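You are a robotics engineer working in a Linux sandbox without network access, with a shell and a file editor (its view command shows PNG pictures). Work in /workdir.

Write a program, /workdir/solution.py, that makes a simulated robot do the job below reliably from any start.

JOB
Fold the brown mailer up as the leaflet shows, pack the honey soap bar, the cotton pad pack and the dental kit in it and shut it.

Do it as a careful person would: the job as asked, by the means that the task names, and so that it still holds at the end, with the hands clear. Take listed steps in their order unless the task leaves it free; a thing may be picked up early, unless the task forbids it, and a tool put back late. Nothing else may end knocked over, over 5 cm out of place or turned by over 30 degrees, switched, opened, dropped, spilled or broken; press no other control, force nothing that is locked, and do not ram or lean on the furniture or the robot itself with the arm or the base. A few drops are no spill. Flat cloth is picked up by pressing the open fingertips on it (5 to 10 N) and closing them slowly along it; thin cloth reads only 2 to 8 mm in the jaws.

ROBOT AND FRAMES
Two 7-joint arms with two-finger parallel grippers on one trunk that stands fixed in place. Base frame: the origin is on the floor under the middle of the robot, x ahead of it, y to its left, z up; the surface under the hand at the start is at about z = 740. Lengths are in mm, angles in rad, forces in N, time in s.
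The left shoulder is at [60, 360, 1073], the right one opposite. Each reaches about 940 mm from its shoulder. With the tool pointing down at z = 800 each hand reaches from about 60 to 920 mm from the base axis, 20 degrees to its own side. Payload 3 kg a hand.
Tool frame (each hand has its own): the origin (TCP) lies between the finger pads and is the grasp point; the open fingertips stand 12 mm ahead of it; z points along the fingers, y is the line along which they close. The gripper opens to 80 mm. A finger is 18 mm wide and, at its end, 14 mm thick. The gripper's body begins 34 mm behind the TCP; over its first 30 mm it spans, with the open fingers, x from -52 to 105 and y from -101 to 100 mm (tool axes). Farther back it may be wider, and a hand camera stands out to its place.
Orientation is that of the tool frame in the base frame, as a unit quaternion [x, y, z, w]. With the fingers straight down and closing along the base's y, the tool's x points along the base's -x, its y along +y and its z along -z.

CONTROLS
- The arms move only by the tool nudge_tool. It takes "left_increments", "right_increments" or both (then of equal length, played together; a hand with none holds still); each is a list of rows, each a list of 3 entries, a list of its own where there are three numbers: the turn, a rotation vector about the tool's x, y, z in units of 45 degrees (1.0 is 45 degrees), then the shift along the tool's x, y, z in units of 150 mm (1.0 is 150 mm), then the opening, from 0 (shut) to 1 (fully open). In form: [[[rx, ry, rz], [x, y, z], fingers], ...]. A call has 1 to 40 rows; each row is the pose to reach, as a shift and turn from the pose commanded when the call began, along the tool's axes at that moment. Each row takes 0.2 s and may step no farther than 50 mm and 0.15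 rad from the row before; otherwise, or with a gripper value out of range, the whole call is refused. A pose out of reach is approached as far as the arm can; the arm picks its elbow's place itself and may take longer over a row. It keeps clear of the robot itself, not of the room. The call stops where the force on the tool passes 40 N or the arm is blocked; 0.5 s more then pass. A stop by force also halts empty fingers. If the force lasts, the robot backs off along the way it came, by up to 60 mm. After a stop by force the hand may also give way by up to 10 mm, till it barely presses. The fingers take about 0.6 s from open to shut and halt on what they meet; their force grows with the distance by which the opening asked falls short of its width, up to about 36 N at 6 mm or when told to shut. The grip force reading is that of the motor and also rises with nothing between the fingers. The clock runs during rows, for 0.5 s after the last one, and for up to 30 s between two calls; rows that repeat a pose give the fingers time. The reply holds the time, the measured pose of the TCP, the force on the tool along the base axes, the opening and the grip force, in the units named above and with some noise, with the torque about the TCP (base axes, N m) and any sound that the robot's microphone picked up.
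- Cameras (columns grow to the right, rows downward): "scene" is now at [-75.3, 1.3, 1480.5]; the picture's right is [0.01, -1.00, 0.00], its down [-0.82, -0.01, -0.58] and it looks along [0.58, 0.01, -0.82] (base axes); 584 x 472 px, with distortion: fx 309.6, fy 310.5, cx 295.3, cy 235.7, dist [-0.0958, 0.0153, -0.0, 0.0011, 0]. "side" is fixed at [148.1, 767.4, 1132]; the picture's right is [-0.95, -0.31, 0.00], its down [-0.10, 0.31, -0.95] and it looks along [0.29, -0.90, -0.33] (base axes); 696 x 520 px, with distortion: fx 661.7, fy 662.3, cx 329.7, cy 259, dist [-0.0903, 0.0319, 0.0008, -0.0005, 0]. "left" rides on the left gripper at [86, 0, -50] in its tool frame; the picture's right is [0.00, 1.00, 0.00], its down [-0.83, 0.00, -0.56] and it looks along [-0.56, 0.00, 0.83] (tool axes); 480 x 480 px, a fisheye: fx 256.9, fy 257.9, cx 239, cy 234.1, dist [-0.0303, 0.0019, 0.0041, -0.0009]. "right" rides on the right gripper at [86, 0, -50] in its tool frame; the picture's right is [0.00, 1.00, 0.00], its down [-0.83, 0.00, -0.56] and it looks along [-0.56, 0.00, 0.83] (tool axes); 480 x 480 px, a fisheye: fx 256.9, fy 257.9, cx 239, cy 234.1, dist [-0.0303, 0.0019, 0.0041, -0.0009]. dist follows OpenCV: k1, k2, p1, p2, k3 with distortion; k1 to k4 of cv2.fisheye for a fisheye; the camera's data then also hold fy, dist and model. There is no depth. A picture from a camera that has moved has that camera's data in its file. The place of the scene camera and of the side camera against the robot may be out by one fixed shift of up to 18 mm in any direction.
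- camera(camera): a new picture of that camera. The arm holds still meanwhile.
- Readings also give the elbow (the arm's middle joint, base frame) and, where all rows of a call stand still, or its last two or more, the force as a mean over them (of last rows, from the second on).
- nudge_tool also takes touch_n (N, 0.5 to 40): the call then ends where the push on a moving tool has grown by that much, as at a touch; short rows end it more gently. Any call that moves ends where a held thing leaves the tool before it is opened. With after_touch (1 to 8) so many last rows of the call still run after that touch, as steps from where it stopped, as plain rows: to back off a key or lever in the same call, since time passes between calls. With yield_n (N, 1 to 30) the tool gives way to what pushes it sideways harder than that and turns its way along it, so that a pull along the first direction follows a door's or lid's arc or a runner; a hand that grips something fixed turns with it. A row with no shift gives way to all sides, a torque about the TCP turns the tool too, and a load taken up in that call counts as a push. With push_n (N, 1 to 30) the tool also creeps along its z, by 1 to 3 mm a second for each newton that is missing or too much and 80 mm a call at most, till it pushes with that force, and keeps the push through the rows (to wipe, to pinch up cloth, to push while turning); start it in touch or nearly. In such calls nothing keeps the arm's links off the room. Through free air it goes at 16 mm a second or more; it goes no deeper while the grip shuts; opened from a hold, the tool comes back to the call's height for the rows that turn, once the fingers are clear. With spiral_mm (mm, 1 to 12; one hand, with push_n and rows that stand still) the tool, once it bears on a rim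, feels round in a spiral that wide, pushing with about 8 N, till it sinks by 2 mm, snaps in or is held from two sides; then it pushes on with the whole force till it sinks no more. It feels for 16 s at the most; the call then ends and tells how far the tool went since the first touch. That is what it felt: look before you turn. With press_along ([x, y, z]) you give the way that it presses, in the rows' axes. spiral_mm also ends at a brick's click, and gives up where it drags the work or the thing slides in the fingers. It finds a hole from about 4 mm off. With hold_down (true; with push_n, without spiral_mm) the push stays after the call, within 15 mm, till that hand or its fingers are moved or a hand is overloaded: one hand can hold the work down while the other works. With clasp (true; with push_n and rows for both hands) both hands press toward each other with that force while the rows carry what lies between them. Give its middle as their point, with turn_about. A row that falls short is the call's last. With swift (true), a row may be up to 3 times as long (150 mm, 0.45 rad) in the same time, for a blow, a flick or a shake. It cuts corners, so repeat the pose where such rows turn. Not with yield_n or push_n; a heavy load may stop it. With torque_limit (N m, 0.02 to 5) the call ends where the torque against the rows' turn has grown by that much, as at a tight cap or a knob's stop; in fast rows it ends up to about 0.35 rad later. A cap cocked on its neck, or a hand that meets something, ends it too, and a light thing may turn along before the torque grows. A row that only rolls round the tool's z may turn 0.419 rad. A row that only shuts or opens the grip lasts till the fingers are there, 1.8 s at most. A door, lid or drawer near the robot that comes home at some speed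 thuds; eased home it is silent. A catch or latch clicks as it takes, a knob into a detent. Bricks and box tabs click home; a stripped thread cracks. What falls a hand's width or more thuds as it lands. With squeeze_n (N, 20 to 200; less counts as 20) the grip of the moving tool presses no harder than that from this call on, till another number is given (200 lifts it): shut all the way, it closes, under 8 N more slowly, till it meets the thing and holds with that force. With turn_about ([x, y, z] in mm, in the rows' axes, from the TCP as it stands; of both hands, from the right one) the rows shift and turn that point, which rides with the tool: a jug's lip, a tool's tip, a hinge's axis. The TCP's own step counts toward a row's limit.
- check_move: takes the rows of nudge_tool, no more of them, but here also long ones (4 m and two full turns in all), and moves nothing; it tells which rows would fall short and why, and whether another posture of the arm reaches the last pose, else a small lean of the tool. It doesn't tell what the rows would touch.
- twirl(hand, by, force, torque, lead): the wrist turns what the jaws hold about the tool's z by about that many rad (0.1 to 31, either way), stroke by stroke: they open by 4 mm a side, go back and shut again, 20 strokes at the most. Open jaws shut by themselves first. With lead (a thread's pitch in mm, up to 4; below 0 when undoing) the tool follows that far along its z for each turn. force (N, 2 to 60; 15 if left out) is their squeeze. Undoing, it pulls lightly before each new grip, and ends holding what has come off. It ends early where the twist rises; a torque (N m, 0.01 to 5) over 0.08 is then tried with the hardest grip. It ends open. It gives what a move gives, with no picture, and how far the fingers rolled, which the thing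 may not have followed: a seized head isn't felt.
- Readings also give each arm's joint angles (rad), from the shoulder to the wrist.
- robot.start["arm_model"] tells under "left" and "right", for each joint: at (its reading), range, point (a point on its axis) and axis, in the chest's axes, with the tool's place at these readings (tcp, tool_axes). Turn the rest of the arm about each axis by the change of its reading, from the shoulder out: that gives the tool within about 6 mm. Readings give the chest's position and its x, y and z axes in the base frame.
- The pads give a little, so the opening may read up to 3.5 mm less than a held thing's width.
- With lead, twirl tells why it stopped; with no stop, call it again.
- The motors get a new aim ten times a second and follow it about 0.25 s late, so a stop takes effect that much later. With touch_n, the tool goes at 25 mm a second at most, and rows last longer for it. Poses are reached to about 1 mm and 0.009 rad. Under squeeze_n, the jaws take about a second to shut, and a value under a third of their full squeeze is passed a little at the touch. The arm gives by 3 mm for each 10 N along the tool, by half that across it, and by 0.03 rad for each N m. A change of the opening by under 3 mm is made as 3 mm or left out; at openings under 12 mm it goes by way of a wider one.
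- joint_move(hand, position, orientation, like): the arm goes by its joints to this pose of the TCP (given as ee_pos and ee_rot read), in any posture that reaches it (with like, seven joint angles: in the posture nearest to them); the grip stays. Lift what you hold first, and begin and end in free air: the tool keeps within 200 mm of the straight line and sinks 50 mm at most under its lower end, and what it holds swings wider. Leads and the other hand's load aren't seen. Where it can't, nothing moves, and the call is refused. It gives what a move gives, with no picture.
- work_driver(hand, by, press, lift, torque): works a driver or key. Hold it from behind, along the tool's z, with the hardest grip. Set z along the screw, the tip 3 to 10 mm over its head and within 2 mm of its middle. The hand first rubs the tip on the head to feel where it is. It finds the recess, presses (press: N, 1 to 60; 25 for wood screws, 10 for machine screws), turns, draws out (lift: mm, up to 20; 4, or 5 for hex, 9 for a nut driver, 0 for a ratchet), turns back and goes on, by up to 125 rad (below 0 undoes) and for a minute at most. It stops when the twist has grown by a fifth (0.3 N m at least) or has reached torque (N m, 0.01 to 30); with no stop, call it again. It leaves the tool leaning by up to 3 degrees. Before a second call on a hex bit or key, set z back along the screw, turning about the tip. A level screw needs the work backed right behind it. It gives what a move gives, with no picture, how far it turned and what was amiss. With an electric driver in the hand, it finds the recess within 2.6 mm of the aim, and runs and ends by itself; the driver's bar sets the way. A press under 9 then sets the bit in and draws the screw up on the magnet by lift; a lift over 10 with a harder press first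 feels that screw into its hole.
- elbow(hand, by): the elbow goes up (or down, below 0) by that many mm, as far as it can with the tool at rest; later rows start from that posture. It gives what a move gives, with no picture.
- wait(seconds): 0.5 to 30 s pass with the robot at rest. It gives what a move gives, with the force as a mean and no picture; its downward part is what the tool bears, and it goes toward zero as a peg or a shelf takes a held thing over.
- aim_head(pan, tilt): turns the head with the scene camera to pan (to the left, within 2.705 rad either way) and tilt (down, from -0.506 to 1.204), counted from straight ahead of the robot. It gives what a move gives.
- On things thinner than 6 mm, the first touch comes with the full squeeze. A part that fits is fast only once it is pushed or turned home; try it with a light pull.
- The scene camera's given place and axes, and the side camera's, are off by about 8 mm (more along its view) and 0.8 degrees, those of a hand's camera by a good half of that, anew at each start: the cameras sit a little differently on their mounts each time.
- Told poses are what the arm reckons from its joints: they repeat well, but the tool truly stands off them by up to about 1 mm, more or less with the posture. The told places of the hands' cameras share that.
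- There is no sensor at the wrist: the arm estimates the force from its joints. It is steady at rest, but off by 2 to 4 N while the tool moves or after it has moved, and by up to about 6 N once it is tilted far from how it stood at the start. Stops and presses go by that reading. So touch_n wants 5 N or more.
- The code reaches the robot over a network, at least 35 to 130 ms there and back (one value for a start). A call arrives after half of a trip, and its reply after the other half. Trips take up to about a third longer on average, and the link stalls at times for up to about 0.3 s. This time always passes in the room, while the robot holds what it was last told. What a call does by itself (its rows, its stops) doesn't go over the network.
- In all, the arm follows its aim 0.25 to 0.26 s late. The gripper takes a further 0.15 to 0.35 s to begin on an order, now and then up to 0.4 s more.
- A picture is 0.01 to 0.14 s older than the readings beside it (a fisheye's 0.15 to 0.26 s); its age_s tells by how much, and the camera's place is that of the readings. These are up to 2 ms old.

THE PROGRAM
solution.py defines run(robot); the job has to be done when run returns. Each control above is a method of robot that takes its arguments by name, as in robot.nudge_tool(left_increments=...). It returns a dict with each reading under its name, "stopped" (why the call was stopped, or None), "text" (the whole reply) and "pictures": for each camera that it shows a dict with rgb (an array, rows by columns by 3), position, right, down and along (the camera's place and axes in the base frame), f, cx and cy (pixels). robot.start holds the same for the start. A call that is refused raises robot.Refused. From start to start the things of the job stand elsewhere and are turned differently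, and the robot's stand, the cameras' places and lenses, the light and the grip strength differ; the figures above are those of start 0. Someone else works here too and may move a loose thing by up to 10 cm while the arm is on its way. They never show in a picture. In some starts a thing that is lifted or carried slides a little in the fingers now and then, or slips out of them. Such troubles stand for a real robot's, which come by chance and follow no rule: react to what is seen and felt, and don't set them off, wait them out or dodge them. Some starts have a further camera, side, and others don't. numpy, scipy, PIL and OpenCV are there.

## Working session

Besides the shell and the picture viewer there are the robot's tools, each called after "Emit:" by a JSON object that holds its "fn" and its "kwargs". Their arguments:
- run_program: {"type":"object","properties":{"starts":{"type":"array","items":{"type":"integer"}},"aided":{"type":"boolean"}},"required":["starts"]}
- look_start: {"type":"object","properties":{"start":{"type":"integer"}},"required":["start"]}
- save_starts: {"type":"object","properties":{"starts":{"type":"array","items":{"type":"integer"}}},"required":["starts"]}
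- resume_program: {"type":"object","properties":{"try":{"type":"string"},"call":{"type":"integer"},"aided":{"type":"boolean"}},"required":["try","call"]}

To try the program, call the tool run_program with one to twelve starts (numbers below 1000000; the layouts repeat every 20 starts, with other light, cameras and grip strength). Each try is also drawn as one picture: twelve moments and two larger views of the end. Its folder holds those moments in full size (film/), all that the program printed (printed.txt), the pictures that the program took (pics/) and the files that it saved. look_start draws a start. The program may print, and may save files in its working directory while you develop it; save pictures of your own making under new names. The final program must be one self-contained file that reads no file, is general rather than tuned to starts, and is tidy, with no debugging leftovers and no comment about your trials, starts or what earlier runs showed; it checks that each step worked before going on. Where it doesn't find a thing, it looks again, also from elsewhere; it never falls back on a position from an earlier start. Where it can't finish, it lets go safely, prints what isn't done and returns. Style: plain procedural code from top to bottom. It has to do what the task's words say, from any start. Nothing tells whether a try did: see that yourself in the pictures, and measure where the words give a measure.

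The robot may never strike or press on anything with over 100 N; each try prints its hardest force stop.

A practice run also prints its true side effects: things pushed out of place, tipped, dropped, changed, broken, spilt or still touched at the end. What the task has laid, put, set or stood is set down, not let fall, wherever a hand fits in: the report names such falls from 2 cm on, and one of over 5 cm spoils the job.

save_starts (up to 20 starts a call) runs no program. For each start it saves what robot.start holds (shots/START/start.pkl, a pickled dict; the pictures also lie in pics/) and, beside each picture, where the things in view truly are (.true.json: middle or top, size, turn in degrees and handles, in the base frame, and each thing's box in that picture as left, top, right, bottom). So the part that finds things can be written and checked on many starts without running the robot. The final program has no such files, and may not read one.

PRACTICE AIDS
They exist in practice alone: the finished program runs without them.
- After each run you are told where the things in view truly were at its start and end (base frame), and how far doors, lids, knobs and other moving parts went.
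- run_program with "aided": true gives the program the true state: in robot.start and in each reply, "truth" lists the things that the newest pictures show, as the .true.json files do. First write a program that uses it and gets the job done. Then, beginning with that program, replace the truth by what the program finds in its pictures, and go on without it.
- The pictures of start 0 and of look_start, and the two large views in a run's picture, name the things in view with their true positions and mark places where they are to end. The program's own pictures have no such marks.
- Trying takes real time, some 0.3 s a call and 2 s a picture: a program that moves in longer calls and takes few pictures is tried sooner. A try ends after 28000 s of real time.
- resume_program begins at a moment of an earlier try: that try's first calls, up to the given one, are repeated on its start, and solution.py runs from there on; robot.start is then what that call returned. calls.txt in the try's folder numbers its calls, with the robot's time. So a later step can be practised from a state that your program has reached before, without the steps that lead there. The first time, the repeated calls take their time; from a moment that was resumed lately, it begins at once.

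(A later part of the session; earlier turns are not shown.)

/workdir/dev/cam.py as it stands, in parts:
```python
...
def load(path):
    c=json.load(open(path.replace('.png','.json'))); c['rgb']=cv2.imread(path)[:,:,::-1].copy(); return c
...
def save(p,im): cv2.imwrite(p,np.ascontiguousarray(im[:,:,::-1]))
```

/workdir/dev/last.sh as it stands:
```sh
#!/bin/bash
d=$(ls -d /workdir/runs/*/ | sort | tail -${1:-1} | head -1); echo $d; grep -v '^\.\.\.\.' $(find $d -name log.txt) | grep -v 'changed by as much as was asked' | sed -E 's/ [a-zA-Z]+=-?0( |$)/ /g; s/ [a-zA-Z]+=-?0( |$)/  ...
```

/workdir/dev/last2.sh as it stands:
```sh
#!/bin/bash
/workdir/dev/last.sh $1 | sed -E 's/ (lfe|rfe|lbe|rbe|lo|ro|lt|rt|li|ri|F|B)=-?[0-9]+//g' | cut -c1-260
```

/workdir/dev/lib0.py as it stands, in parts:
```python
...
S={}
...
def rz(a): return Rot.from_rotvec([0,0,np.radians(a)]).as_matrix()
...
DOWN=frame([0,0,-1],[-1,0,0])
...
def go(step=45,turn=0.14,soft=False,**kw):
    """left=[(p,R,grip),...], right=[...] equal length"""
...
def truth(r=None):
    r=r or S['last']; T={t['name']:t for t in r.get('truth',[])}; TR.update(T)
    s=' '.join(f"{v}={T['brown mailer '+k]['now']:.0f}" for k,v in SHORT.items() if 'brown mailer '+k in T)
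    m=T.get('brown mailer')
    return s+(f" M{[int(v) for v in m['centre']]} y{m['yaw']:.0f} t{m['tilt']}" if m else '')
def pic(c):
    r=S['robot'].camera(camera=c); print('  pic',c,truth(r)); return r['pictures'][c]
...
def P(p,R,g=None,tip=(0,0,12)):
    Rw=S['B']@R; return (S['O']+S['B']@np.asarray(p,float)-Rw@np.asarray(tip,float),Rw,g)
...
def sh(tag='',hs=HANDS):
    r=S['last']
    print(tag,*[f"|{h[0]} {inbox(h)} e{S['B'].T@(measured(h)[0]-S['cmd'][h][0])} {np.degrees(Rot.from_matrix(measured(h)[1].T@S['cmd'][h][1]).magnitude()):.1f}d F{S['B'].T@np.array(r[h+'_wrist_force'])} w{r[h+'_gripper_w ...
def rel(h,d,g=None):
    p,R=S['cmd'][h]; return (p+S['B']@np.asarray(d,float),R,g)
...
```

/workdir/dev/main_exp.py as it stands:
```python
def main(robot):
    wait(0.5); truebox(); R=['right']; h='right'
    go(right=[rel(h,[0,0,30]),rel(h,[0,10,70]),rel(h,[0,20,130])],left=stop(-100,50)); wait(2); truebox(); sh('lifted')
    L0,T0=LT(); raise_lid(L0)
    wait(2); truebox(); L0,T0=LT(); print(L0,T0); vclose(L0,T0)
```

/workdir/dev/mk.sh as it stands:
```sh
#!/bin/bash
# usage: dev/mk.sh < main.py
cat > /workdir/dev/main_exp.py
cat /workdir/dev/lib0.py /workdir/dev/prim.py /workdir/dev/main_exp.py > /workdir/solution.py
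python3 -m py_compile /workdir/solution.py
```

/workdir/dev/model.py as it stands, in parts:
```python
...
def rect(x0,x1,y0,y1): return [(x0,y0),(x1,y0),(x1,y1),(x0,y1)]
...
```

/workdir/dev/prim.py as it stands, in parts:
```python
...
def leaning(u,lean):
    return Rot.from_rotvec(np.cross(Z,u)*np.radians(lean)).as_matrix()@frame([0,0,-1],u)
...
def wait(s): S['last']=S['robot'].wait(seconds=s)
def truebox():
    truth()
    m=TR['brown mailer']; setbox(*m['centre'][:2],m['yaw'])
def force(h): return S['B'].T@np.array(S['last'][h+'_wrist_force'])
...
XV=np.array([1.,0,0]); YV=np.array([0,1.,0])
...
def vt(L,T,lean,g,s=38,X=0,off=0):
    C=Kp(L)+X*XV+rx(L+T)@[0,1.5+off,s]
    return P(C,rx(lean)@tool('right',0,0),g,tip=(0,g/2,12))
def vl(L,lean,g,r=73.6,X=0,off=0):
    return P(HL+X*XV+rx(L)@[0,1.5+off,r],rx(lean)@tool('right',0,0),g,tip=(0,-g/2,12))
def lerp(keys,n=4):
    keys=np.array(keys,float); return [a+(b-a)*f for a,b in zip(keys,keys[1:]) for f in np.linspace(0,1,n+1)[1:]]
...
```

Emit:
{"fn": "resume_program", "kwargs": {"try": "056_start18", "call": 244, "aided": true}}

```text
start 18: the program ran to its end; ended at 726 s after 17 calls; force stops 0; side effects: welcome box lid is still touched; welcome box flap is still touched; picture: runs/059_start18/film.png
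truly, at the start (base frame, mm): brown mailer middle [505.0, -161.0, 741.0], turned -86.0 degrees; honey soap bar middle [500.0, 195.0, 753.0], turned -99.0 degrees; brown mailer inside top [509.0, -160.0, 743.0], turned -86.0 degrees; cotton pad pack middle [578.0, 167.0, 752.0], turned -106.0 degrees; dental kit middle [648.0, 143.0, 752.0], turned -112.0 degrees; brown mailer right back ear middle [603.0, -274.0, 741.0], turned to 0.0 degrees (shut 90.0, open 0.0); brown mailer right outer wall middle [515.0, -291.0, 741.0], turned to -0.0 degrees (shut 90.0, open 0.0); brown mailer right wall top middle [518.0, -327.0, 741.0], turned to 0.0 degrees (shut 90.0, open 0.0); brown mailer back wall middle [595.0, -154.0, 741.0], turned to -0.0 degrees (shut 90.0, open 0.0); brown mailer right inner wall middle [520.0, -362.0, 741.0], turned to 0.0 degrees (shut 90.0, open 0.0); brown mailer right lid wing middle [692.0, -258.0, 741.0], turned to 0.0 degrees (shut 90.0, open 0.0); brown mailer right front ear middle [426.0, -288.0, 741.0], turned to -0.0 degrees (shut 90.0, open 0.0); welcome goods tray middle [571.0, 170.0, 744.0], turned -109.0 degrees; brown mailer lid middle [683.0, -147.0, 741.0], turned to -0.0 degrees (shut 90.0, open 0.0); brown mailer front wall middle [415.0, -168.0, 741.0], turned to 0.0 degrees (shut 90.0, open 0.0); brown mailer left back ear middle [584.0, -34.0, 741.0], turned to 0.0 degrees (shut 90.0, open 0.0)
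truly, at the end (base frame, mm): brown mailer middle [471.0, -110.0, 741.0], turned -86.0 degrees; honey soap bar middle [463.0, -76.0, 752.0], turned -86.0 degrees; brown mailer inside top [475.0, -109.0, 743.0], turned -86.0 degrees; cotton pad pack middle [469.0, -153.0, 751.0], turned -86.0 degrees; dental kit middle [429.0, -112.0, 751.0], turned -86.0 degrees; brown mailer tuck flap middle [460.0, -110.0, 883.0], turned to 117.3 degrees (shut 90.0, open 0.0); brown mailer lid middle [502.0, -107.0, 856.0], turned to 25.5 degrees (shut 90.0, open 0.0); brown mailer left lid wing middle [474.0, -23.0, 846.0], turned to 93.0 degrees (shut 90.0, open 0.0); brown mailer right lid wing middle [487.0, -196.0, 846.0], turned to 89.6 degrees (shut 90.0, open 0.0); brown mailer back wall middle [528.0, -105.0, 774.0], turned to 91.2 degrees (shut 90.0, open 0.0); brown mailer left wall top middle [464.0, -15.0, 807.0], turned to 84.1 degrees (shut 90.0, open 0.0); brown mailer right wall top middle [478.0, -205.0, 807.0], turned to 81.8 degrees (shut 90.0, open 0.0); brown mailer front wall middle [414.0, -114.0, 774.0], turned to 90.6 degrees (shut 90.0, open 0.0); brown mailer left inner wall middle [464.0, -18.0, 775.0], turned to 95.3 degrees (shut 90.0, open 0.0); brown mailer right inner wall middle [478.0, -201.0, 775.0], turned to 97.5 degrees (shut 90.0, open 0.0); brown mailer left outer wall middle [464.0, -11.0, 774.0], turned to 89.6 degrees (shut 90.0, open 0.0)
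truly, parts that move: brown mailer right back ear turns from 90 (shut) to 0 (open) degrees: 0 at the start, 0 to 0 on the way, 0 at the end; brown mailer right outer wall turns from 90 (shut) to 0 (open) degrees: -0 at the start, -0 to 89.6 on the way, 89.6 at the end; brown mailer right wall top turns from 90 (shut) to 0 (open) degrees: 0 at the start, 0 to 81.8 on the way, 81.8 at the end; brown mailer back wall turns from 90 (shut) to 0 (open) degrees: -0 at the start, -0 to 91.2 on the way, 91.2 at the end; brown mailer right inner wall turns from 90 (shut) to 0 (open) degrees: 0 at the start, 0 to 97.5 on the way, 97.5 at the end; brown mailer right lid wing turns from 90 (shut) to 0 (open) degrees: 0 at the start, 0 to 89.8 on the way, 89.6 at the end; brown mailer right front ear turns from 90 (shut) to 0 (open) degrees: -0 at the start, -0 to -0 on the way, -0 at the end; brown mailer lid turns from 90 (shut) to 0 (open) degrees: -0 at the start, -42.1 to 25.5 on the way, 25.5 at the end
```

```bash
cd /workdir; dev/last2.sh
```

```text
/workdir/runs/059_start18/
lifted |l [-25.2 -107. 44.7] e[-0.2 0.2 0.3] 0.2d F[1.1 3.5 0.1] w69 q[2.2 0.6 0.2 1.1] |r [16.1 95.9 252.7] e[-0.3 0.1 -0.8] 0.2d F[0.5 -1.2 -1. ] w80 q[-1.5 0.6 1.2 -1.6] L=-32 T=68 lw=93 rw=90 M[442, -111, 741] y-86 t0
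behind |l [0.1 -68.1 39.9] e[0.1 -0. 0.5] 0.2d F[1.1 1.1 -0.9] w69 q[2.2 0.5 0.2 1.1] |r [-0.4 136.7 147.1] e[-0.4 -0.5 -1.3] 0.2d F[0.7 -1.2 -0.7] w59 q[-0.9 0.6 1.2 -3.2] L=-32 T=68 lw=93 rw=90 M[442, -111, 741] y-86 t0
L-10 |l [-0. -68.4 39.9] e[0. -0.3 0.5] 0.2d F[1.3 1.4 -0.6] w69 q[2.2 0.5 0.2 1.1] |r [-0.6 85. 161.9] e[-0.7 -0.2 -1.7] 0.4d F[1.1 1.2 -1. ] w59 q[-1. 0.5 1.1 -3.1] L=-14 T=68 lw=93 rw=90 M[439, -112, 742] y-86 t0
L15 |l [-0.1 -68.5 39.8] e[-0.1 -0.4 0.4] 0.2d F[1.7 0.6 -1. ] w69 q[2.2 0.5 0.2 1.1] |r [-0.1 40.8 161.6] e[-0.2 -1. -1.5] 0.3d F[0.3 2.1 -0.2] w59 q[-1.1 0.4 0.8 -3. ] L=-13 T=68 lw=93 rw=90 M[452, -111, 762] y-86 t21
L40 |l [-0.2 -70.1 37.3] e[-0.2 -2. -2.1] 0.2d F[-0.4 -3.8 -6.7] w69 q[2.2 0.5 0.2 1.1] |r [0.4 5.4 145.2] e[0.3 2.4 1.5] 0.3d F[2.2 6.6 6. ] w59 q[-1.2 0.4 0.7 -2.9] L=3 T=68 lw=93 rw=90 M[460, -110, 783] y-86 t44
rest |l [-0.3 -117. 43.8] e[-0.3 0.1 -0.6] 0.2d F[3. 1.7 -0.3] w69 q[2.2 0.5 0.2 1.2] |r [-0.2 66.4 264.8] e[-0.2 -0.4 -1.2] 0.2d F[0.9 -1.5 -1.2] w59 q[-1.3 0.2 1.1 -2.8] L=-10 T=68 lw=93 rw=90 M[476, -109, 741] y-86 t0
-10.1 67.5
at |r [-0.3 76.4 172.8] e[-0.4 -0.2 -1.2] 0.2d F[1.2 0.2 -0.2] w80 q[-0.9 0.7 2. -1.6] L=-10 T=68 lw=93 rw=90 M[476, -109, 741] y-86 t0
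(20, 90, -22, 80) |r [-0.3 19.8 143.8] e[-0.3 -0.3 -1. ] 0.3d F[1.7 0.6 0.1] w80 q[-1.1 0.7 1.3 -1.7] 
(26, 112, -8, 70) |r [0.2 15.6 134.6] e[0.2 -1. -0.1] 0.2d F[0.8 -2.2 1.5] w70 q[-1.2 0.8 1. -1.7] L=22 T=109 lw=93 rw=90 M[479, -109, 741] y-86 t0
(28, 112, -6, 45) |r [-0.1 1.2 134.1] e[-0.1 -0.6 -0.5] 0.3d F[1.7 1.5 -1.1] w45 q[-1.3 0.8 0.9 -1.7] L=23 T=118 lw=93 rw=90 M[471, -109, 742] y-86 t0
 pic side L=23 T=118 lw=93 rw=90 M[471, -109, 741] y-86 t0
NOTE stopped in row 1 (right hand): the held thing left the tool; the commanded pose is now the measured one
e 411, in main
 wait(2); truebox(); L0,T0=LT(); print(L0,T0); vclose(L0,T0)
 ~~~~~~^^^^^^^
 File "solution.py", line 400, in vclose
 go(right=[vt(L,112,L-34,45) for L in np.linspace(a,b,7)[1:]],step=6); sh(f'L{b}',R)
 ~~^^^^^^^^^^^^^^^^^^^^^^^^^^^^^^^^^^^^^^^^^^^^^^^^^^^^^^^^^^^^^^^^^^
 File "solution.py", line 65, in go
 if not soft and not ('touch_n' in kw and 'as much as' in r['text']): raise Stop(r['stopped'])
 ^^^^^^^^^^^^^^^^^^^^^^^^
<run_path>.Stop: stopped in row 1 (right hand): the held thing left the tool; the commanded pose is now the measured one

end |l [-330.3 -73.7 220.1] e[0. 0.3 0.1] 0.3d F[2.7 1.1 -0.9] w49 q[0.4 0.3 0.8 -0.2] |r [-0.1 -1.9 132.6] e[0. 0. 0.] 0.0d F[1.8 1.2 0.7] w45 q[-1.3 0.8 0.9 -1.7] L=26 T=117 lw=93 rw=90 M[471, -110, 741] y-86 t0
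```

```bash
cd /workdir; tail -3 runs/059_start18/calls.txt
dev/mk.sh <<'E'
def main(robot):
    wait(0.5); truebox(); R=['right']; h='right'; S['grip'][h]=45
    def mv(w,**k):
        while True:
            try: return go(right=w,**k)
            except Stop as e:
                if 'left the tool' not in str(e): raise
                print('again'); p=S['cmd'][h][0]; i=int(np.argmin([np.linalg.norm(q[0]-p) for q in w])); w=w[i:]
    for a,b in ((28,45),(45,58),(58,66)):
        mv([vt(L,112,L-34,46) for L in np.linspace(a,b,7)[1:]],step=6); sh(f'L{b}',R)
    pic('side')
    mv([vl(66,32,g) for g in (50,58,66,74,80,80)]); sh('opened',R)
    for a,b in (((66,32),(80,15)),((80,15),(90,8))):
        mv([vl(L,le,80) for L,le in lerp([a,b],6)],step=4); sh(f'L{b}',R)
    mv([vl(90,8,80,off=-3)]*4,step=1); sh('press',R); pic('side')
    mv([vl(90,8,80,off=10),vl(90,8,80,off=80)],step=8); sh('off',R); wait(3); sh('end',R); pic('side')
E
```

```text
259 724.8 s nudge_tool
260 724.9 s camera
261 726.0 s nudge_tool
```

Emit:
{"fn": "resume_program", "kwargs": {"try": "059_start18", "call": 261, "aided": true}}

```text
start 18: the program ran to its end; ended at 746 s after 13 calls; force stops 0; side effects: none; picture: runs/060_start18/film.png
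truly, at the start (base frame, mm): brown mailer middle [505.0, -161.0, 741.0], turned -86.0 degrees; honey soap bar middle [500.0, 195.0, 753.0], turned -99.0 degrees; brown mailer inside top [509.0, -160.0, 743.0], turned -86.0 degrees; cotton pad pack middle [578.0, 167.0, 752.0], turned -106.0 degrees; dental kit middle [648.0, 143.0, 752.0], turned -112.0 degrees; brown mailer right back ear middle [603.0, -274.0, 741.0], turned to 0.0 degrees (shut 90.0, open 0.0); brown mailer right outer wall middle [515.0, -291.0, 741.0], turned to -0.0 degrees (shut 90.0, open 0.0); brown mailer right wall top middle [518.0, -327.0, 741.0], turned to 0.0 degrees (shut 90.0, open 0.0); brown mailer back wall middle [595.0, -154.0, 741.0], turned to -0.0 degrees (shut 90.0, open 0.0); brown mailer right inner wall middle [520.0, -362.0, 741.0], turned to 0.0 degrees (shut 90.0, open 0.0); brown mailer right lid wing middle [692.0, -258.0, 741.0], turned to 0.0 degrees (shut 90.0, open 0.0); brown mailer right front ear middle [426.0, -288.0, 741.0], turned to -0.0 degrees (shut 90.0, open 0.0); welcome goods tray middle [571.0, 170.0, 744.0], turned -109.0 degrees; brown mailer lid middle [683.0, -147.0, 741.0], turned to -0.0 degrees (shut 90.0, open 0.0); brown mailer front wall middle [415.0, -168.0, 741.0], turned to 0.0 degrees (shut 90.0, open 0.0); brown mailer left back ear middle [584.0, -34.0, 741.0], turned to 0.0 degrees (shut 90.0, open 0.0)
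truly, at the end (base frame, mm): brown mailer middle [465.0, -111.0, 741.0], turned -86.0 degrees; honey soap bar middle [458.0, -73.0, 752.0], turned -86.0 degrees; brown mailer lid middle [466.0, -111.0, 813.0], turned to 82.9 degrees (shut 90.0, open 0.0); brown mailer tuck flap middle [411.0, -114.0, 790.0], turned to 95.8 degrees (shut 90.0, open 0.0); brown mailer front wall middle [407.0, -114.0, 774.0], turned to 89.2 degrees (shut 90.0, open 0.0); brown mailer left wall top middle [459.0, -16.0, 807.0], turned to 84.1 degrees (shut 90.0, open 0.0); brown mailer right wall top middle [471.0, -206.0, 807.0], turned to 81.8 degrees (shut 90.0, open 0.0); brown mailer left lid wing middle [458.0, -25.0, 789.0], turned to 93.0 degrees (shut 90.0, open 0.0); brown mailer right lid wing middle [469.0, -198.0, 789.0], turned to 89.6 degrees (shut 90.0, open 0.0); brown mailer right front ear middle [439.0, -208.0, 773.0], turned to 89.5 degrees (shut 90.0, open 0.0); brown mailer right inner wall middle [471.0, -202.0, 775.0], turned to 97.5 degrees (shut 90.0, open 0.0); brown mailer back wall middle [522.0, -107.0, 774.0], turned to 90.7 degrees (shut 90.0, open 0.0); brown mailer left outer wall middle [459.0, -12.0, 774.0], turned to 89.6 degrees (shut 90.0, open 0.0); brown mailer right outer wall middle [471.0, -209.0, 774.0], turned to 89.6 degrees (shut 90.0, open 0.0); welcome goods tray middle [571.0, 170.0, 744.0], turned -110.0 degrees
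truly, parts that move: brown mailer right back ear turns from 90 (shut) to 0 (open) degrees: 0 at the start, 0 to 89.5 on the way, 89.5 at the end; brown mailer right outer wall turns from 90 (shut) to 0 (open) degrees: -0 at the start, -0 to 89.6 on the way, 89.6 at the end; brown mailer right wall top turns from 90 (shut) to 0 (open) degrees: 0 at the start, 0 to 81.8 on the way, 81.8 at the end; brown mailer back wall turns from 90 (shut) to 0 (open) degrees: -0 at the start, -0 to 91.2 on the way, 90.7 at the end; brown mailer right inner wall turns from 90 (shut) to 0 (open) degrees: 0 at the start, 0 to 97.5 on the way, 97.5 at the end; brown mailer right lid wing turns from 90 (shut) to 0 (open) degrees: 0 at the start, 0 to 89.7 on the way, 89.6 at the end; brown mailer right front ear turns from 90 (shut) to 0 (open) degrees: -0 at the start, -0 to 89.5 on the way, 89.5 at the end; brown mailer lid turns from 90 (shut) to 0 (open) degrees: -0 at the start, -37.2 to 84.1 on the way, 82.9 at the end
```

```bash
cd /workdir; dev/last2.sh
```

```text
/workdir/runs/060_start18/
L45 |r [0.2 -14.7 115.9] e[0.2 0.3 0.5] 0.5d F[0.7 -2. 2.8] w45 q[-1.3 1.1 0.5 -1.8] L=42 T=116 lw=93 rw=90 M[470, -111, 741] y-86 t0
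L58 |r [-0.3 -23.8 98.5] e[-0.2 0.3 0.6] 0.5d F[1.3 -2.2 3.8] w45 q[-1. 1.5 0.1 -2.1] 
L66 |r [-0.1 -27. 86. ] e[-0. 0.8 -0.1] 0.2d F[0.4 -0.7 3.4] w45 q[-1. 2.1 0.1 -2.5] L=65 T=110 lw=93 rw=90 M[474, -110, 741] y-86 t0
 pic side L=65 T=110 lw=93 rw=90 M[474, -110, 741] y-86 t0
opened |r [-0.2 -42.4 76.9] e[-0.2 0.5 0.2] 0.6d F[1.8 -0.4 2.8] w80 q[-1. 2.2 0.1 -2.5] L=63 T=105 lw=93 rw=90 M[468, -111, 741] y-86 t0
L(80, 15) |r [-0.3 -52.5 70.2] e[-0.3 0.8 -0.2] 0.3d F[-0.7 -1.4 3.5] w80 q[-0.9 1.2 0.2 -1.9] L=78 T=99 lw=93 rw=90 M[466, -111, 741] y-86 t0
L(90, 8) |r [-0.4 -54.2 68. ] e[-0.3 1.2 5.5] 1.8d F[2.8 -2.7 18.1] w80 q[-1. 1.1 0.3 -1.8] L=84 T=95 lw=93 rw=90 M[465, -111, 741] y-86 t0
press |r [-0.5 -53.3 67.5] e[-0.5 1.9 8. ] 2.4d F[3.2 -3.6 25.7] w80 q[-1. 1.1 0.3 -1.8] L=84 T=95 lw=93 rw=90 M[465, -111, 741] y-86 t0
 pic side L=84 T=95 lw=93 rw=90 M[465, -111, 741] y-86 t0
off |r [-0.2 -55.5 141.8] e[-0.2 0.2 -0.6] 0.3d F[0.2 -1.4 -0.1] w80 q[-1.6 0.8 0.5 -1.6] L=83 T=96 lw=93 rw=90 M[465, -111, 741] y-86 t0
end |r [-0.1 -55.6 141.8] e[-0.1 0. -0.6] 0.2d F[0.1 -1.3 -0.6] w80 q[-1.6 0.8 0.5 -1.6] L=83 T=96 lw=93 rw=90 M[465, -111, 741] y-86 t0
 pic side L=83 T=96 lw=93 rw=90 M[465, -111, 741] y-86 t0
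```

```bash
cd /workdir
cat dev/cam.py dev/mont.py; ls shots/0 shots/0/pics; python3 -c "
import pickle
s=pickle.load(open('shots/0/start.pkl','rb')); print(s.keys()); print({k:(v.shape if hasattr(v,'shape') else v) for k,v in s['pictures']['scene'].items()}); print(s['text'][:1500])
for i in range(20):
    s=pickle.load(open(f'shots/{i}/start.pkl','rb')); print(i,list(s['pictures']),s['left_ee_pos'],s['right_ee_pos'],s.get('head pan, tilt'),s['chest position'],s['pictures']['scene']['rgb'].shape,round(s['pictures']['scene']['f']))
"
```

```text
import numpy as np, cv2, json
def load(path):
    c=json.load(open(path.replace('.png','.json'))); c['rgb']=cv2.imread(path)[:,:,::-1].copy(); return c
def project(c,P):
    P=np.asarray(P,float); d=P-np.array(c['position']); x=d@np.array(c['right']); y=d@np.array(c['down']); z=d@np.array(c['along'])
    k=c.get('dist',[0]*5)
    if c.get('model')=='fisheye':
        r=np.hypot(x,y)+1e-9; t=np.arctan2(r,z); td=t*(1+k[0]*t**2+k[1]*t**4+k[2]*t**6+k[3]*t**8); u=x/r*td; v=y/r*td
    else:
        a=x/z;b=y/z;r2=a*a+b*b; g=1+k[0]*r2+k[1]*r2*r2+k[4]*r2**3
        u=a*g+2*k[2]*a*b+k[3]*(r2+2*a*a); v=b*g+k[2]*(r2+2*b*b)+2*k[3]*a*b
    return np.stack([c['cx']+c['f']*u,c['cy']+c.get('fy',c['f'])*v],-1)
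def rect(c,o,ex,ey,xr,yr,s):
    X,Y=np.meshgrid(np.arange(xr[0],xr[1],1/s),np.arange(yr[1],yr[0],-1/s))
    uv=project(c,np.array(o)+X[...,None]*np.array(ex)+Y[...,None]*np.array(ey)).astype(np.float32)
    return cv2.remap(c['rgb'],uv[...,0],uv[...,1],cv2.INTER_CUBIC)
def grid(im,xr,yr,s,st=20):
    o=im.copy()
    for x in range(int(np.ceil(xr[0]/st))*st,xr[1],st):
        cv2.line(o,(int((x-xr[0])*s),0),(int((x-xr[0])*s),o.shape[0]),(0,0,255),1)
    for y in range(int(np.ceil(yr[0]/st))*st,yr[1],st):
        cv2.line(o,(0,int((yr[1]-y)*s)),(o.shape[1],int((yr[1]-y)*s)),(0,0,255),1)
    im=cv2.addWeighted(im,.8,o,.2,0)
    for x in range(int(np.ceil(xr[0]/st))*st,xr[1],st): cv2.putText(im,str(x),(int((x-xr[0])*s),12),0,.35,(255,255,0),1)
    for y in range(int(np.ceil(yr[0]/st))*st,yr[1],st): cv2.putText(im,str(y),(0,int((yr[1]-y)*s)),0,.35,(255,255,0),1)
    return im
def save(p,im): cv2.imwrite(p,np.ascontiguousarray(im[:,:,::-1]))
import sys,glob
from PIL import Image, ImageDraw
def mont(files,out,cols=3,crop=None,scale=1):
    ims=[Image.open(f).convert('RGB') for f in files]
    if crop: ims=[i.crop(crop) for i in ims]
    ims=[i.resize((int(i.width*scale),int(i.height*scale)),Image.LANCZOS) for i in ims]
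    w=max(i.width for i in ims);h=max(i.height for i in ims)
    W=Image.new('RGB',(w*cols,h*((len(ims)+cols-1)//cols)))
    for k,i in enumerate(ims):
        ImageDraw.Draw(i).text((3,3),files[k].split('/')[-1],fill=(255,0,0)); W.paste(i,(k%cols*w,k//cols*h))
    W.save(out)
if __name__=='__main__':
    mont(sys.argv[3:],sys.argv[1],int(sys.argv[2]))
shots/0:
pics
start.pkl

shots/0/pics:
000_left.json
000_left.png
000_left.true.json
000_right.json
000_right.png
000_right.true.json
000_scene.json
000_scene.png
000_scene.true.json
000_side.json
000_side.png
000_side.true.json
dict_keys(['stopped', 'text', 'clock', 'left_ee_pos', 'left_ee_rot', 'left_wrist_force', 'left_torque', 'left_gripper_width', 'left_grip_force', 'left_joint angles', 'left_elbow', 'right_ee_pos', 'right_ee_rot', 'right_wrist_force', 'right_torque', 'right_gripper_width', 'right_grip_force', 'right_joint angles', 'right_elbow', 'chest position', 'chest axes', 'head pan, tilt', 'pictures', 'arm_model'])
{'position': (3,), 'right': (3,), 'down': (3,), 'along': (3,), 'f': 309.6, 'cx': 295.3, 'cy': 235.7, 'fy': 310.5, 'dist': (5,), 'model': 'radial', 'age_s': 0.038, 'rgb': (472, 584, 3)}
clock: 0.0
left_ee_pos: [521.3, 256.4, 1082.2]
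left_ee_rot: [0.0, 1.0, 0.0, 0.0]
left_wrist_force: [0.0, 0.0, 0.0]
left_torque: [0.0, -0.01, 0.0]
left_gripper_width: 79.9
left_grip_force: 0.1
left_joint angles: [0.103, -0.234, 0.112, 2.3, 0.03, 1.073, 0.197]
left_elbow: [66.2, 350.0, 1399.0]
right_ee_pos: [598.8, -184.9, 1019.7]
right_ee_rot: [-0.001, 1.0, 0.0, 0.0]
right_wrist_force: [-0.1, 0.0, 0.0]
right_torque: [0.02, -0.02, 0.0]
right_gripper_width: 79.9
right_grip_force: 0.1
right_joint angles: [0.225, 0.11, 0.091, 2.07, -0.012, 0.963, 0.321]
right_elbow: [170.9, -327.0, 1378.2]
chest position: [0.0, -0.1, 1073.0]
chest axes: [[1.0, 0.0, 0.0], [0.0, 1.0, 0.0], [0.0, 0.0, 1.0]]
head pan, tilt: [0.014, 0.956]
0 ['scene', 'right', 'left', 'side'] [521.3, 256.4, 1082.2] [598.8, -184.9, 1019.7] [0.014, 0.956] [0.0, -0.1, 1073.0] (472, 584, 3) 310
1 ['scene', 'right', 'left', 'side'] [609.9, 317.0, 1033.6] [496.6, -177.4, 1017.7] [-0.084, 0.979] [-0.0, 0.1, 1073.1] (472, 584, 3) 320
2 ['scene', 'right', 'left', 'side'] [483.4, 43.9, 1010.1] [414.3, -366.3, 1028.2] [-0.344, 1.066] [-0.1, -0.1, 1072.9] (472, 584, 3) 339
3 ['scene', 'right', 'left', 'side'] [682.9, 152.5, 973.7] [440.9, -275.4, 1067.2] [-0.113, 0.815] [-0.1, -0.0, 1072.9] (472, 584, 3) 307
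4 ['scene', 'right', 'left', 'side'] [616.5, 185.2, 986.5] [511.5, -340.8, 993.1] [-0.131, 0.857] [-0.0, 0.1, 1073.0] (472, 584, 3) 289
5 ['scene', 'right', 'left', 'side'] [502.4, 227.6, 1059.0] [547.5, -219.3, 995.4] [0.182, 0.684] [0.1, -0.1, 1073.1] (472, 584, 3) 276
6 ['scene', 'right', 'left', 'side'] [448.1, 267.2, 984.0] [654.7, -154.1, 990.2] [-0.003, 0.887] [-0.0, 0.0, 1073.0] (472, 584, 3) 266
7 ['scene', 'right', 'left', 'side'] [601.3, 207.9, 1048.1] [502.7, -203.3, 1072.9] [-0.003, 0.878] [0.1, -0.1, 1073.0] (472, 584, 3) 306
8 ['scene', 'right', 'left', 'side'] [510.2, 247.2, 1001.0] [532.9, -273.7, 1066.0] [-0.197, 1.073] [-0.1, 0.2, 1072.9] (472, 584, 3) 311
9 ['scene', 'right', 'left', 'side'] [611.3, 286.9, 1016.5] [484.7, -205.2, 1016.9] [0.031, 0.927] [-0.0, 0.0, 1073.0] (472, 584, 3) 273
10 ['scene', 'right', 'left', 'side'] [428.8, 352.5, 982.0] [681.6, -147.1, 1079.5] [0.251, 0.932] [0.1, -0.0, 1072.9] (472, 584, 3) 266
11 ['scene', 'right', 'left', 'side'] [485.1, 206.5, 1082.3] [559.1, -216.5, 1040.1] [-0.187, 1.025] [0.1, -0.1, 1073.0] (472, 584, 3) 334
12 ['scene', 'right', 'left', 'side'] [497.4, 265.6, 1060.1] [532.3, -121.6, 1017.2] [0.223, 0.965] [0.0, -0.2, 1073.2] (472, 584, 3) 266
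13 ['scene', 'right', 'left', 'side'] [520.6, 347.4, 996.4] [546.0, -112.2, 1036.1] [0.04, 0.89] [-0.0, 0.1, 1073.0] (472, 584, 3) 314
14 ['scene', 'right', 'left', 'side'] [530.3, 282.2, 1053.9] [612.9, -181.7, 1078.8] [-0.061, 0.918] [0.1, -0.0, 1073.0] (472, 584, 3) 292
15 ['scene', 'right', 'left', 'side'] [587.3, 231.2, 1030.9] [590.3, -293.8, 1002.8] [-0.168, 0.92] [-0.1, -0.1, 1073.1] (472, 584, 3) 281
16 ['scene', 'right', 'left', 'side'] [566.8, 106.9, 1026.5] [464.4, -395.3, 991.6] [-0.042, 0.935] [0.0, 0.1, 1073.0] (472, 584, 3) 262
17 ['scene', 'right', 'left', 'side'] [515.1, 129.8, 994.0] [443.5, -285.7, 1043.7] [-0.108, 0.901] [-0.1, 0.0, 1072.9] (472, 584, 3) 293
18 ['scene', 'right', 'left', 'side'] [571.7, 191.4, 1019.2] [563.0, -259.7, 973.4] [-0.045, 0.866] [-0.1, 0.0, 1073.0] (472, 584, 3) 290
19 ['scene', 'right', 'left', 'side'] [586.5, 184.4, 1063.9] [640.2, -281.7, 1022.5] [0.052, 0.817] [-0.1, 0.0, 1073.1] (472, 584, 3) 308
```

```bash
cd /workdir; cat > /tmp/top.py <<'E'
import sys; sys.path.insert(0,'dev'); from cam import *
import pickle
ims=[]
for i in range(20):
    s=pickle.load(open(f'shots/{i}/start.pkl','rb')); c=s['pictures']['scene']
    im=rect(c,(0,0,740),(0,-1,0),(1,0,0),(-600,700),(100,1100),0.3)
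    cv2.putText(im,str(i),(5,20),0,.7,(255,0,0),2)
    for y in (360,-360): cv2.circle(im,(int((600-y)*.3),int((1100-60)*.3)),int(290*.3),(255,0,0),1)
    cv2.circle(im,(int((600-360)*.3),int((1100-60)*.3)),int(770*.3),(255,255,0),1)
    ims.append(im)
save('/tmp/top.png',np.vstack([np.hstack(ims[i:i+4]) for i in range(0,20,4)]))
E
python3 /tmp/top.py
```

```text
(no output)
```

View /tmp/top.png

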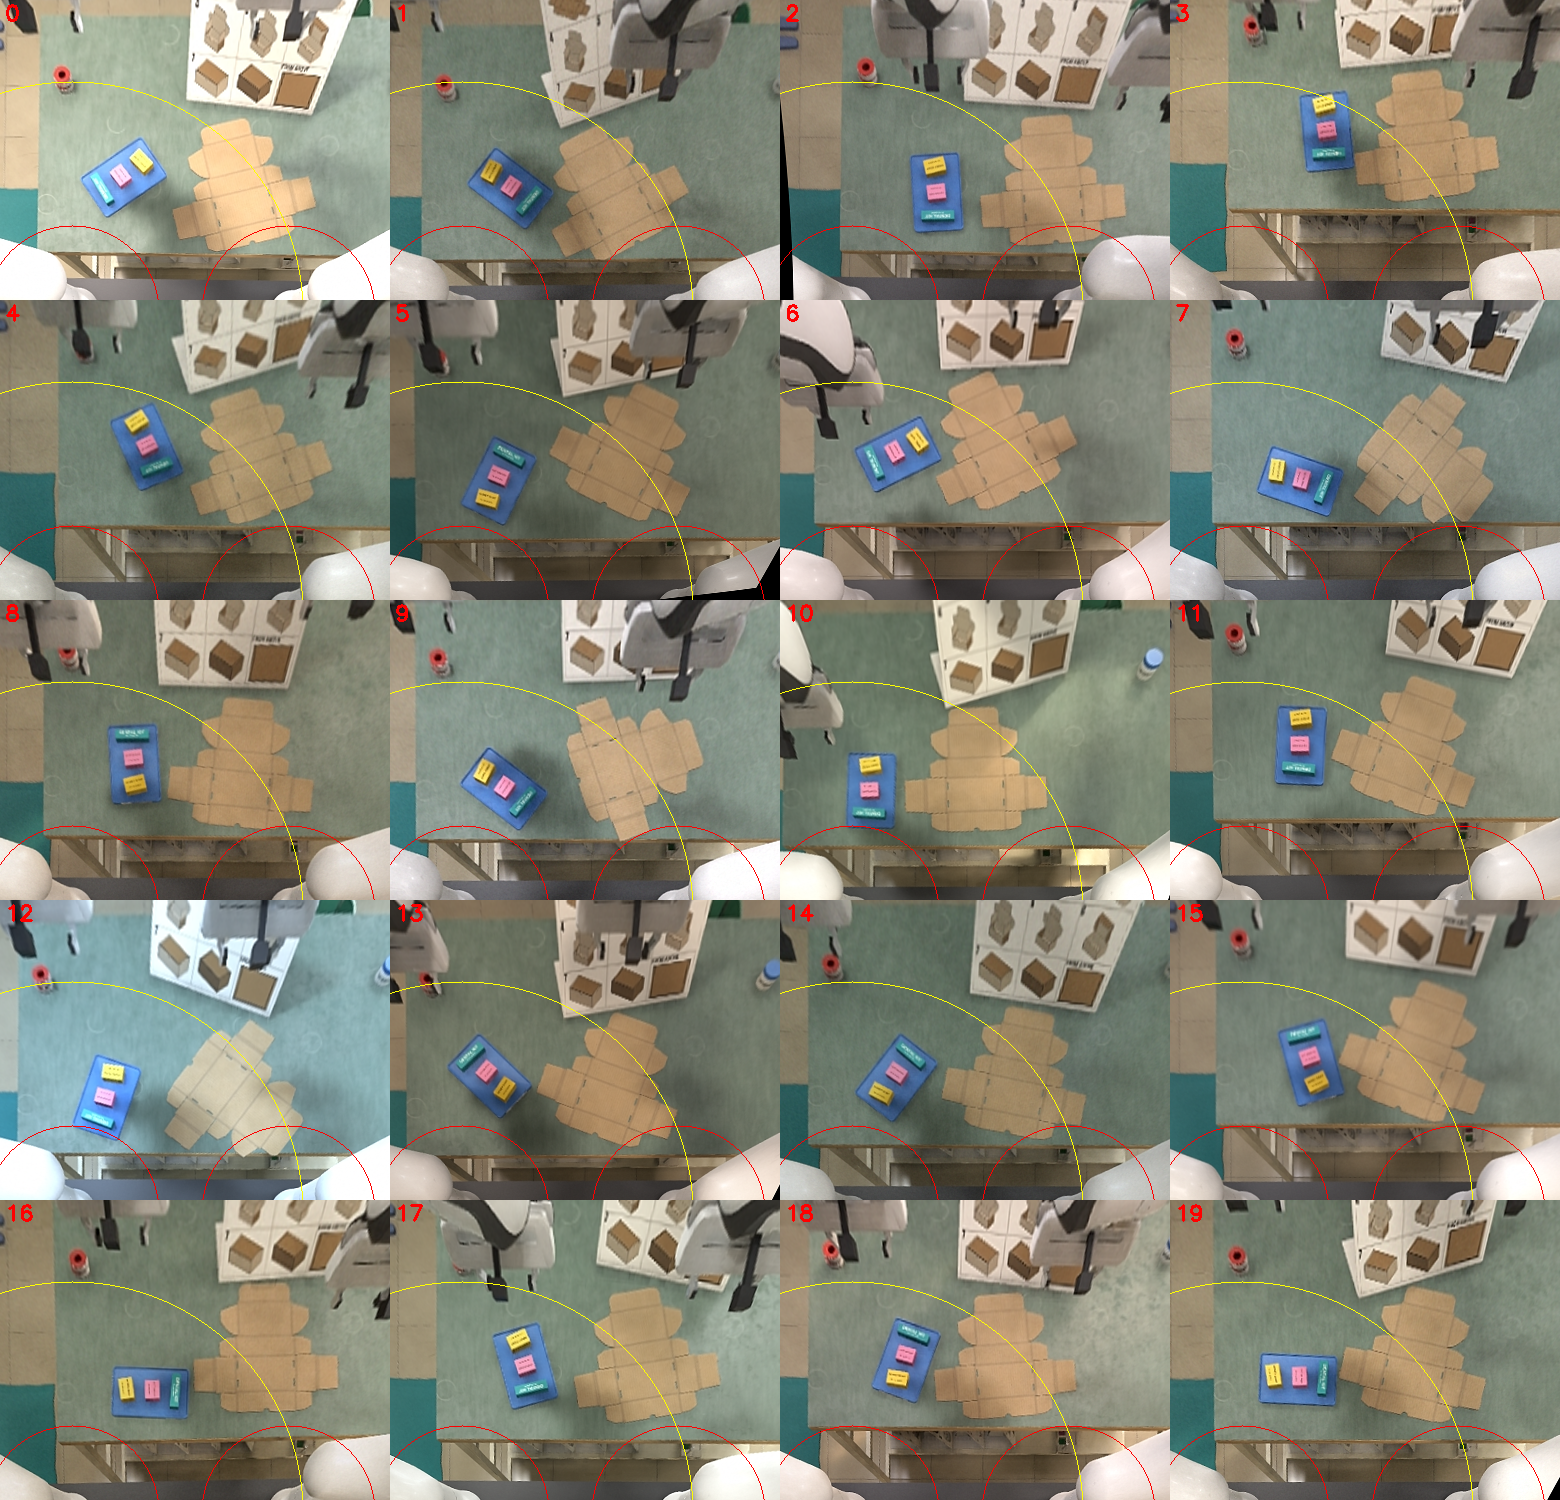

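```bash
cd /workdir
dev/mk.sh <<'E'
def main(robot):
    truebox(); h='right'; H=[h]; print(truth())
    go(left=(np.array([450,420,1050.]),DOWN,80))
    def trial(R,n,dx,dy,dyaw,tip=(0,0,12),g=80):
        truebox(); go(right=[P([0,50,60],R,g,tip),P([0,50,9],R,g,tip)])
        go(right=rel(h,[0,0,-10]),touch_n=5,step=0.7); sh('touch',H)
        go(right=[rel(h,[0,0,-(n-force(h)[2])/2.4])]*3); sh('press',H)
        p,Q=S['cmd'][h]; w=[(p+f*np.array([dx,dy,0]),rz(f*dyaw)@Q,g) for f in np.linspace(0,1,13)[1:]]
        go(right=w,step=8); sh('moved',H); print('want',dx,dy,dyaw)
        go(right=rel(h,[0,0,40])); sh('up',H)
    trial(leaning(XV,0),8,-30,-30,30)
    trial(leaning(XV,15),8,-20,0,30)
    trial(leaning(XV,0),4,0,0,30)
    trial(leaning(XV,0),14,0,20,30)
E
```

```text
(no output)
```

Emit:
{"fn": "run_program", "kwargs": {"starts": [7], "aided": true}}

```text
start 7: the program ran to its end; ended at 47 s after 21 calls; force stops 0; side effects: none; picture: runs/061_start7/film.png
truly, at the start (base frame, mm): brown mailer middle [587.0, -199.0, 741.0], turned 142.0 degrees; honey soap bar middle [506.0, 230.0, 753.0], turned 171.0 degrees; brown mailer inside top [585.0, -202.0, 743.0], turned 142.0 degrees; cotton pad pack middle [479.0, 152.0, 752.0], turned 164.0 degrees; dental kit middle [455.0, 82.0, 752.0], turned 158.0 degrees; welcome goods tray middle [482.0, 159.0, 744.0], turned 161.0 degrees; brown mailer right back ear middle [437.0, -195.0, 741.0], turned to 0.0 degrees (shut 90.0, open 0.0); brown mailer back wall middle [531.0, -270.0, 741.0], turned to -0.0 degrees (shut 90.0, open 0.0); brown mailer right outer wall middle [484.0, -118.0, 741.0], turned to -0.0 degrees (shut 90.0, open 0.0); brown mailer right wall top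 middle [455.0, -96.0, 741.0], turned to 0.0 degrees (shut 90.0, open 0.0); brown mailer right lid wing middle [389.0, -271.0, 741.0], turned to 0.0 degrees (shut 90.0, open 0.0); brown mailer lid middle [477.0, -340.0, 741.0], turned to -0.0 degrees (shut 90.0, open 0.0); brown mailer right inner wall middle [428.0, -75.0, 741.0], turned to 0.0 degrees (shut 90.0, open 0.0); brown mailer right front ear middle [547.0, -55.0, 741.0], turned to -0.0 degrees (shut 90.0, open 0.0); brown mailer front wall middle [642.0, -128.0, 741.0], turned to 0.0 degrees (shut 90.0, open 0.0); brown mailer left back ear middle [627.0, -343.0, 741.0], turned to 0.0 degrees (shut 90.0, open 0.0)
truly, at the end (base frame, mm): brown mailer middle [555.0, -197.0, 742.0], turned 157.0 degrees; honey soap bar middle [506.0, 230.0, 753.0], turned 171.0 degrees; brown mailer inside top [553.0, -201.0, 743.0], turned 157.0 degrees; cotton pad pack middle [479.0, 152.0, 752.0], turned 164.0 degrees; dental kit middle [455.0, 82.0, 752.0], turned 158.0 degrees; brown mailer back wall middle [519.0, -280.0, 741.0], turned to -0.0 degrees (shut 90.0, open 0.0); brown mailer right back ear middle [409.0, -231.0, 742.0], turned to 0.0 degrees (shut 90.0, open 0.0); brown mailer front wall middle [590.0, -114.0, 742.0], turned to 0.0 degrees (shut 90.0, open 0.0); brown mailer right outer wall middle [434.0, -145.0, 742.0], turned to 0.0 degrees (shut 90.0, open 0.0); brown mailer left back ear middle [631.0, -326.0, 742.0], turned to 0.0 degrees (shut 90.0, open 0.0); brown mailer lid middle [485.0, -361.0, 742.0], turned to 0.0 degrees (shut 90.0, open 0.0); brown mailer left outer wall middle [675.0, -248.0, 742.0], turned to 0.0 degrees (shut 90.0, open 0.0); brown mailer right wall top middle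 [401.0, -131.0, 742.0], turned to -0.0 degrees (shut 90.0, open 0.0); brown mailer right lid wing middle [382.0, -317.0, 742.0], turned to 0.0 degrees (shut 90.0, open 0.0); brown mailer right front ear middle [479.0, -68.0, 742.0], turned to 0.0 degrees (shut 90.0, open 0.0); brown mailer left wall top middle [708.0, -263.0, 742.0], turned to 0.0 degrees (shut 90.0, open 0.0)
truly, parts that move: brown mailer right back ear turns from 90 (shut) to 0 (open) degrees: 0 at the start, 0 to 0 on the way, 0 at the end; brown mailer back wall turns from 90 (shut) to 0 (open) degrees: -0 at the start, -0 to -0 on the way, -0 at the end; brown mailer right outer wall turns from 90 (shut) to 0 (open) degrees: -0 at the start, -0 to -0 on the way, 0 at the end; brown mailer right wall top turns from 90 (shut) to 0 (open) degrees: 0 at the start, 0 to 0 on the way, -0 at the end; brown mailer right lid wing turns from 90 (shut) to 0 (open) degrees: 0 at the start, 0 to 0 on the way, 0 at the end; brown mailer lid turns from 90 (shut) to 0 (open) degrees: -0 at the start, -0 to -0 on the way, 0 at the end; brown mailer right inner wall turns from 90 (shut) to 0 (open) degrees: 0 at the start, 0 to 0 on the way, 0 at the end; brown mailer right front ear turns from 90 (shut) to 0 (open) degrees: -0 at the start, -0 to -0 on the way, 0 at the end
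```

```bash
cd /workdir; dev/last2.sh | sed -E 's/ (L|T|lw|rw)=-?[0-9]+//g'
```

```text
/workdir/runs/061_start7/
F=0 M[587, -199, 741] y142 t0
touch |r [0.4 50.2 3.5] e[0. 0. 0.] 0.0d F[0.3 -0. 0.3] w80 q[0. -0.1 0.3 0.9] M[587, -199, 741] y142 t0
press |r [0.4 50. 3.4] e[-0. -0.1 3.1] 0.0d F[1.6 2. 7.2] w80 q[0. -0.1 0.3 0.9] M[587, -199, 741] y142 t0
moved |r [4.5 90.8 3.4] e[-1. -1.4 3.1] 0.4d F[-0.6 -2.1 5.6] w80 q[0.1 -0.2 0.2 0.5] M[569, -211, 741] y147 t0
want -30 -30 30
up |r [5.4 92.7 40.2] e[-0.2 0.4 -0.1] 0.3d F[-0.7 0.3 -0.1] w80 q[0.2 -0.2 0.3 0.5] M[569, -211, 742] y147 t0
touch |r [-0.5 50.1 5.7] e[0. 0. 0.] 0.0d F[-0.2 -0. 0.9] w80 q[-0.4 -0.5 0. 1.3] M[569, -211, 742] y147 t0
press |r [-0.5 50. 5.6] e[-0. -0.1 2.9] 0.1d F[0.4 1.7 7.9] w80 q[-0.4 -0.5 0. 1.3] M[569, -211, 741] y147 t0
moved |r [16.2 58.9 5.7] e[-0.5 -0.5 3. ] 0.6d F[-0.6 0.1 6.5] w80 q[-0.4 -0.8 -0.2 1. ] M[562, -210, 741] y149 t0
want -20 0 30
up |r [16.4 59.7 42.7] e[-0.3 0.3 -0. ] 0.5d F[-0.3 0.3 0.9] w80 q[-0.2 -0.8 -0.1 1. ] M[562, -210, 742] y149 t0
touch |r [-0.1 50.1 3.4] e[0. 0. 0.] 0.0d F[-0.3 -0.7 0.8] w80 q[0.2 -0.3 0.3 1. ] M[562, -210, 742] y149 t0
press |r [-0.1 50.1 3.4] e[0. 0. 1.3] 0.1d F[0.2 -0.2 3.2] w80 q[0.2 -0.3 0.3 1. ] M[562, -210, 741] y149 t0
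moved |r [0.4 50.4 3.5] e[0.5 0.3 1.4] 0.5d F[-0.4 -0. 4.3] w80 q[0.2 -0.4 0.3 0.6] M[559, -209, 741] y151 t0
want 0 0 30
up |r [0.1 49.7 42. ] e[0.2 -0.3 -0.1] 0.5d F[-0.1 0.7 -0.7] w80 q[0.3 -0.4 0.4 0.5] M[559, -209, 742] y151 t0
touch |r [0.3 50.2 3.6] e[0. 0. 0.] 0.0d F[0.2 1.3 1.1] w80 q[0.2 -0.3 0.3 1. ] M[559, -209, 741] y151 t0
press |r [0.3 49.9 3.4] e[0. -0.2 5.2] 0.0d F[3.1 4.7 13.3] w80 q[0.2 -0.3 0.3 1. ] M[559, -209, 741] y151 t0
moved |r [8.6 32.1 3.6] e[-1.4 -0.6 5.4] 0.6d F[0.2 2.7 11.4] w80 q[0.3 -0.4 0.3 0.6] M[555, -197, 741] y157 t0
want 0 20 30
up |r [10.3 32.5 38.5] e[0.3 -0.2 0.3] 0.1d F[-0.1 -0.2 0.3] w80 q[0.3 -0.4 0.4 0.5] M[555, -197, 742] y157 t0
```

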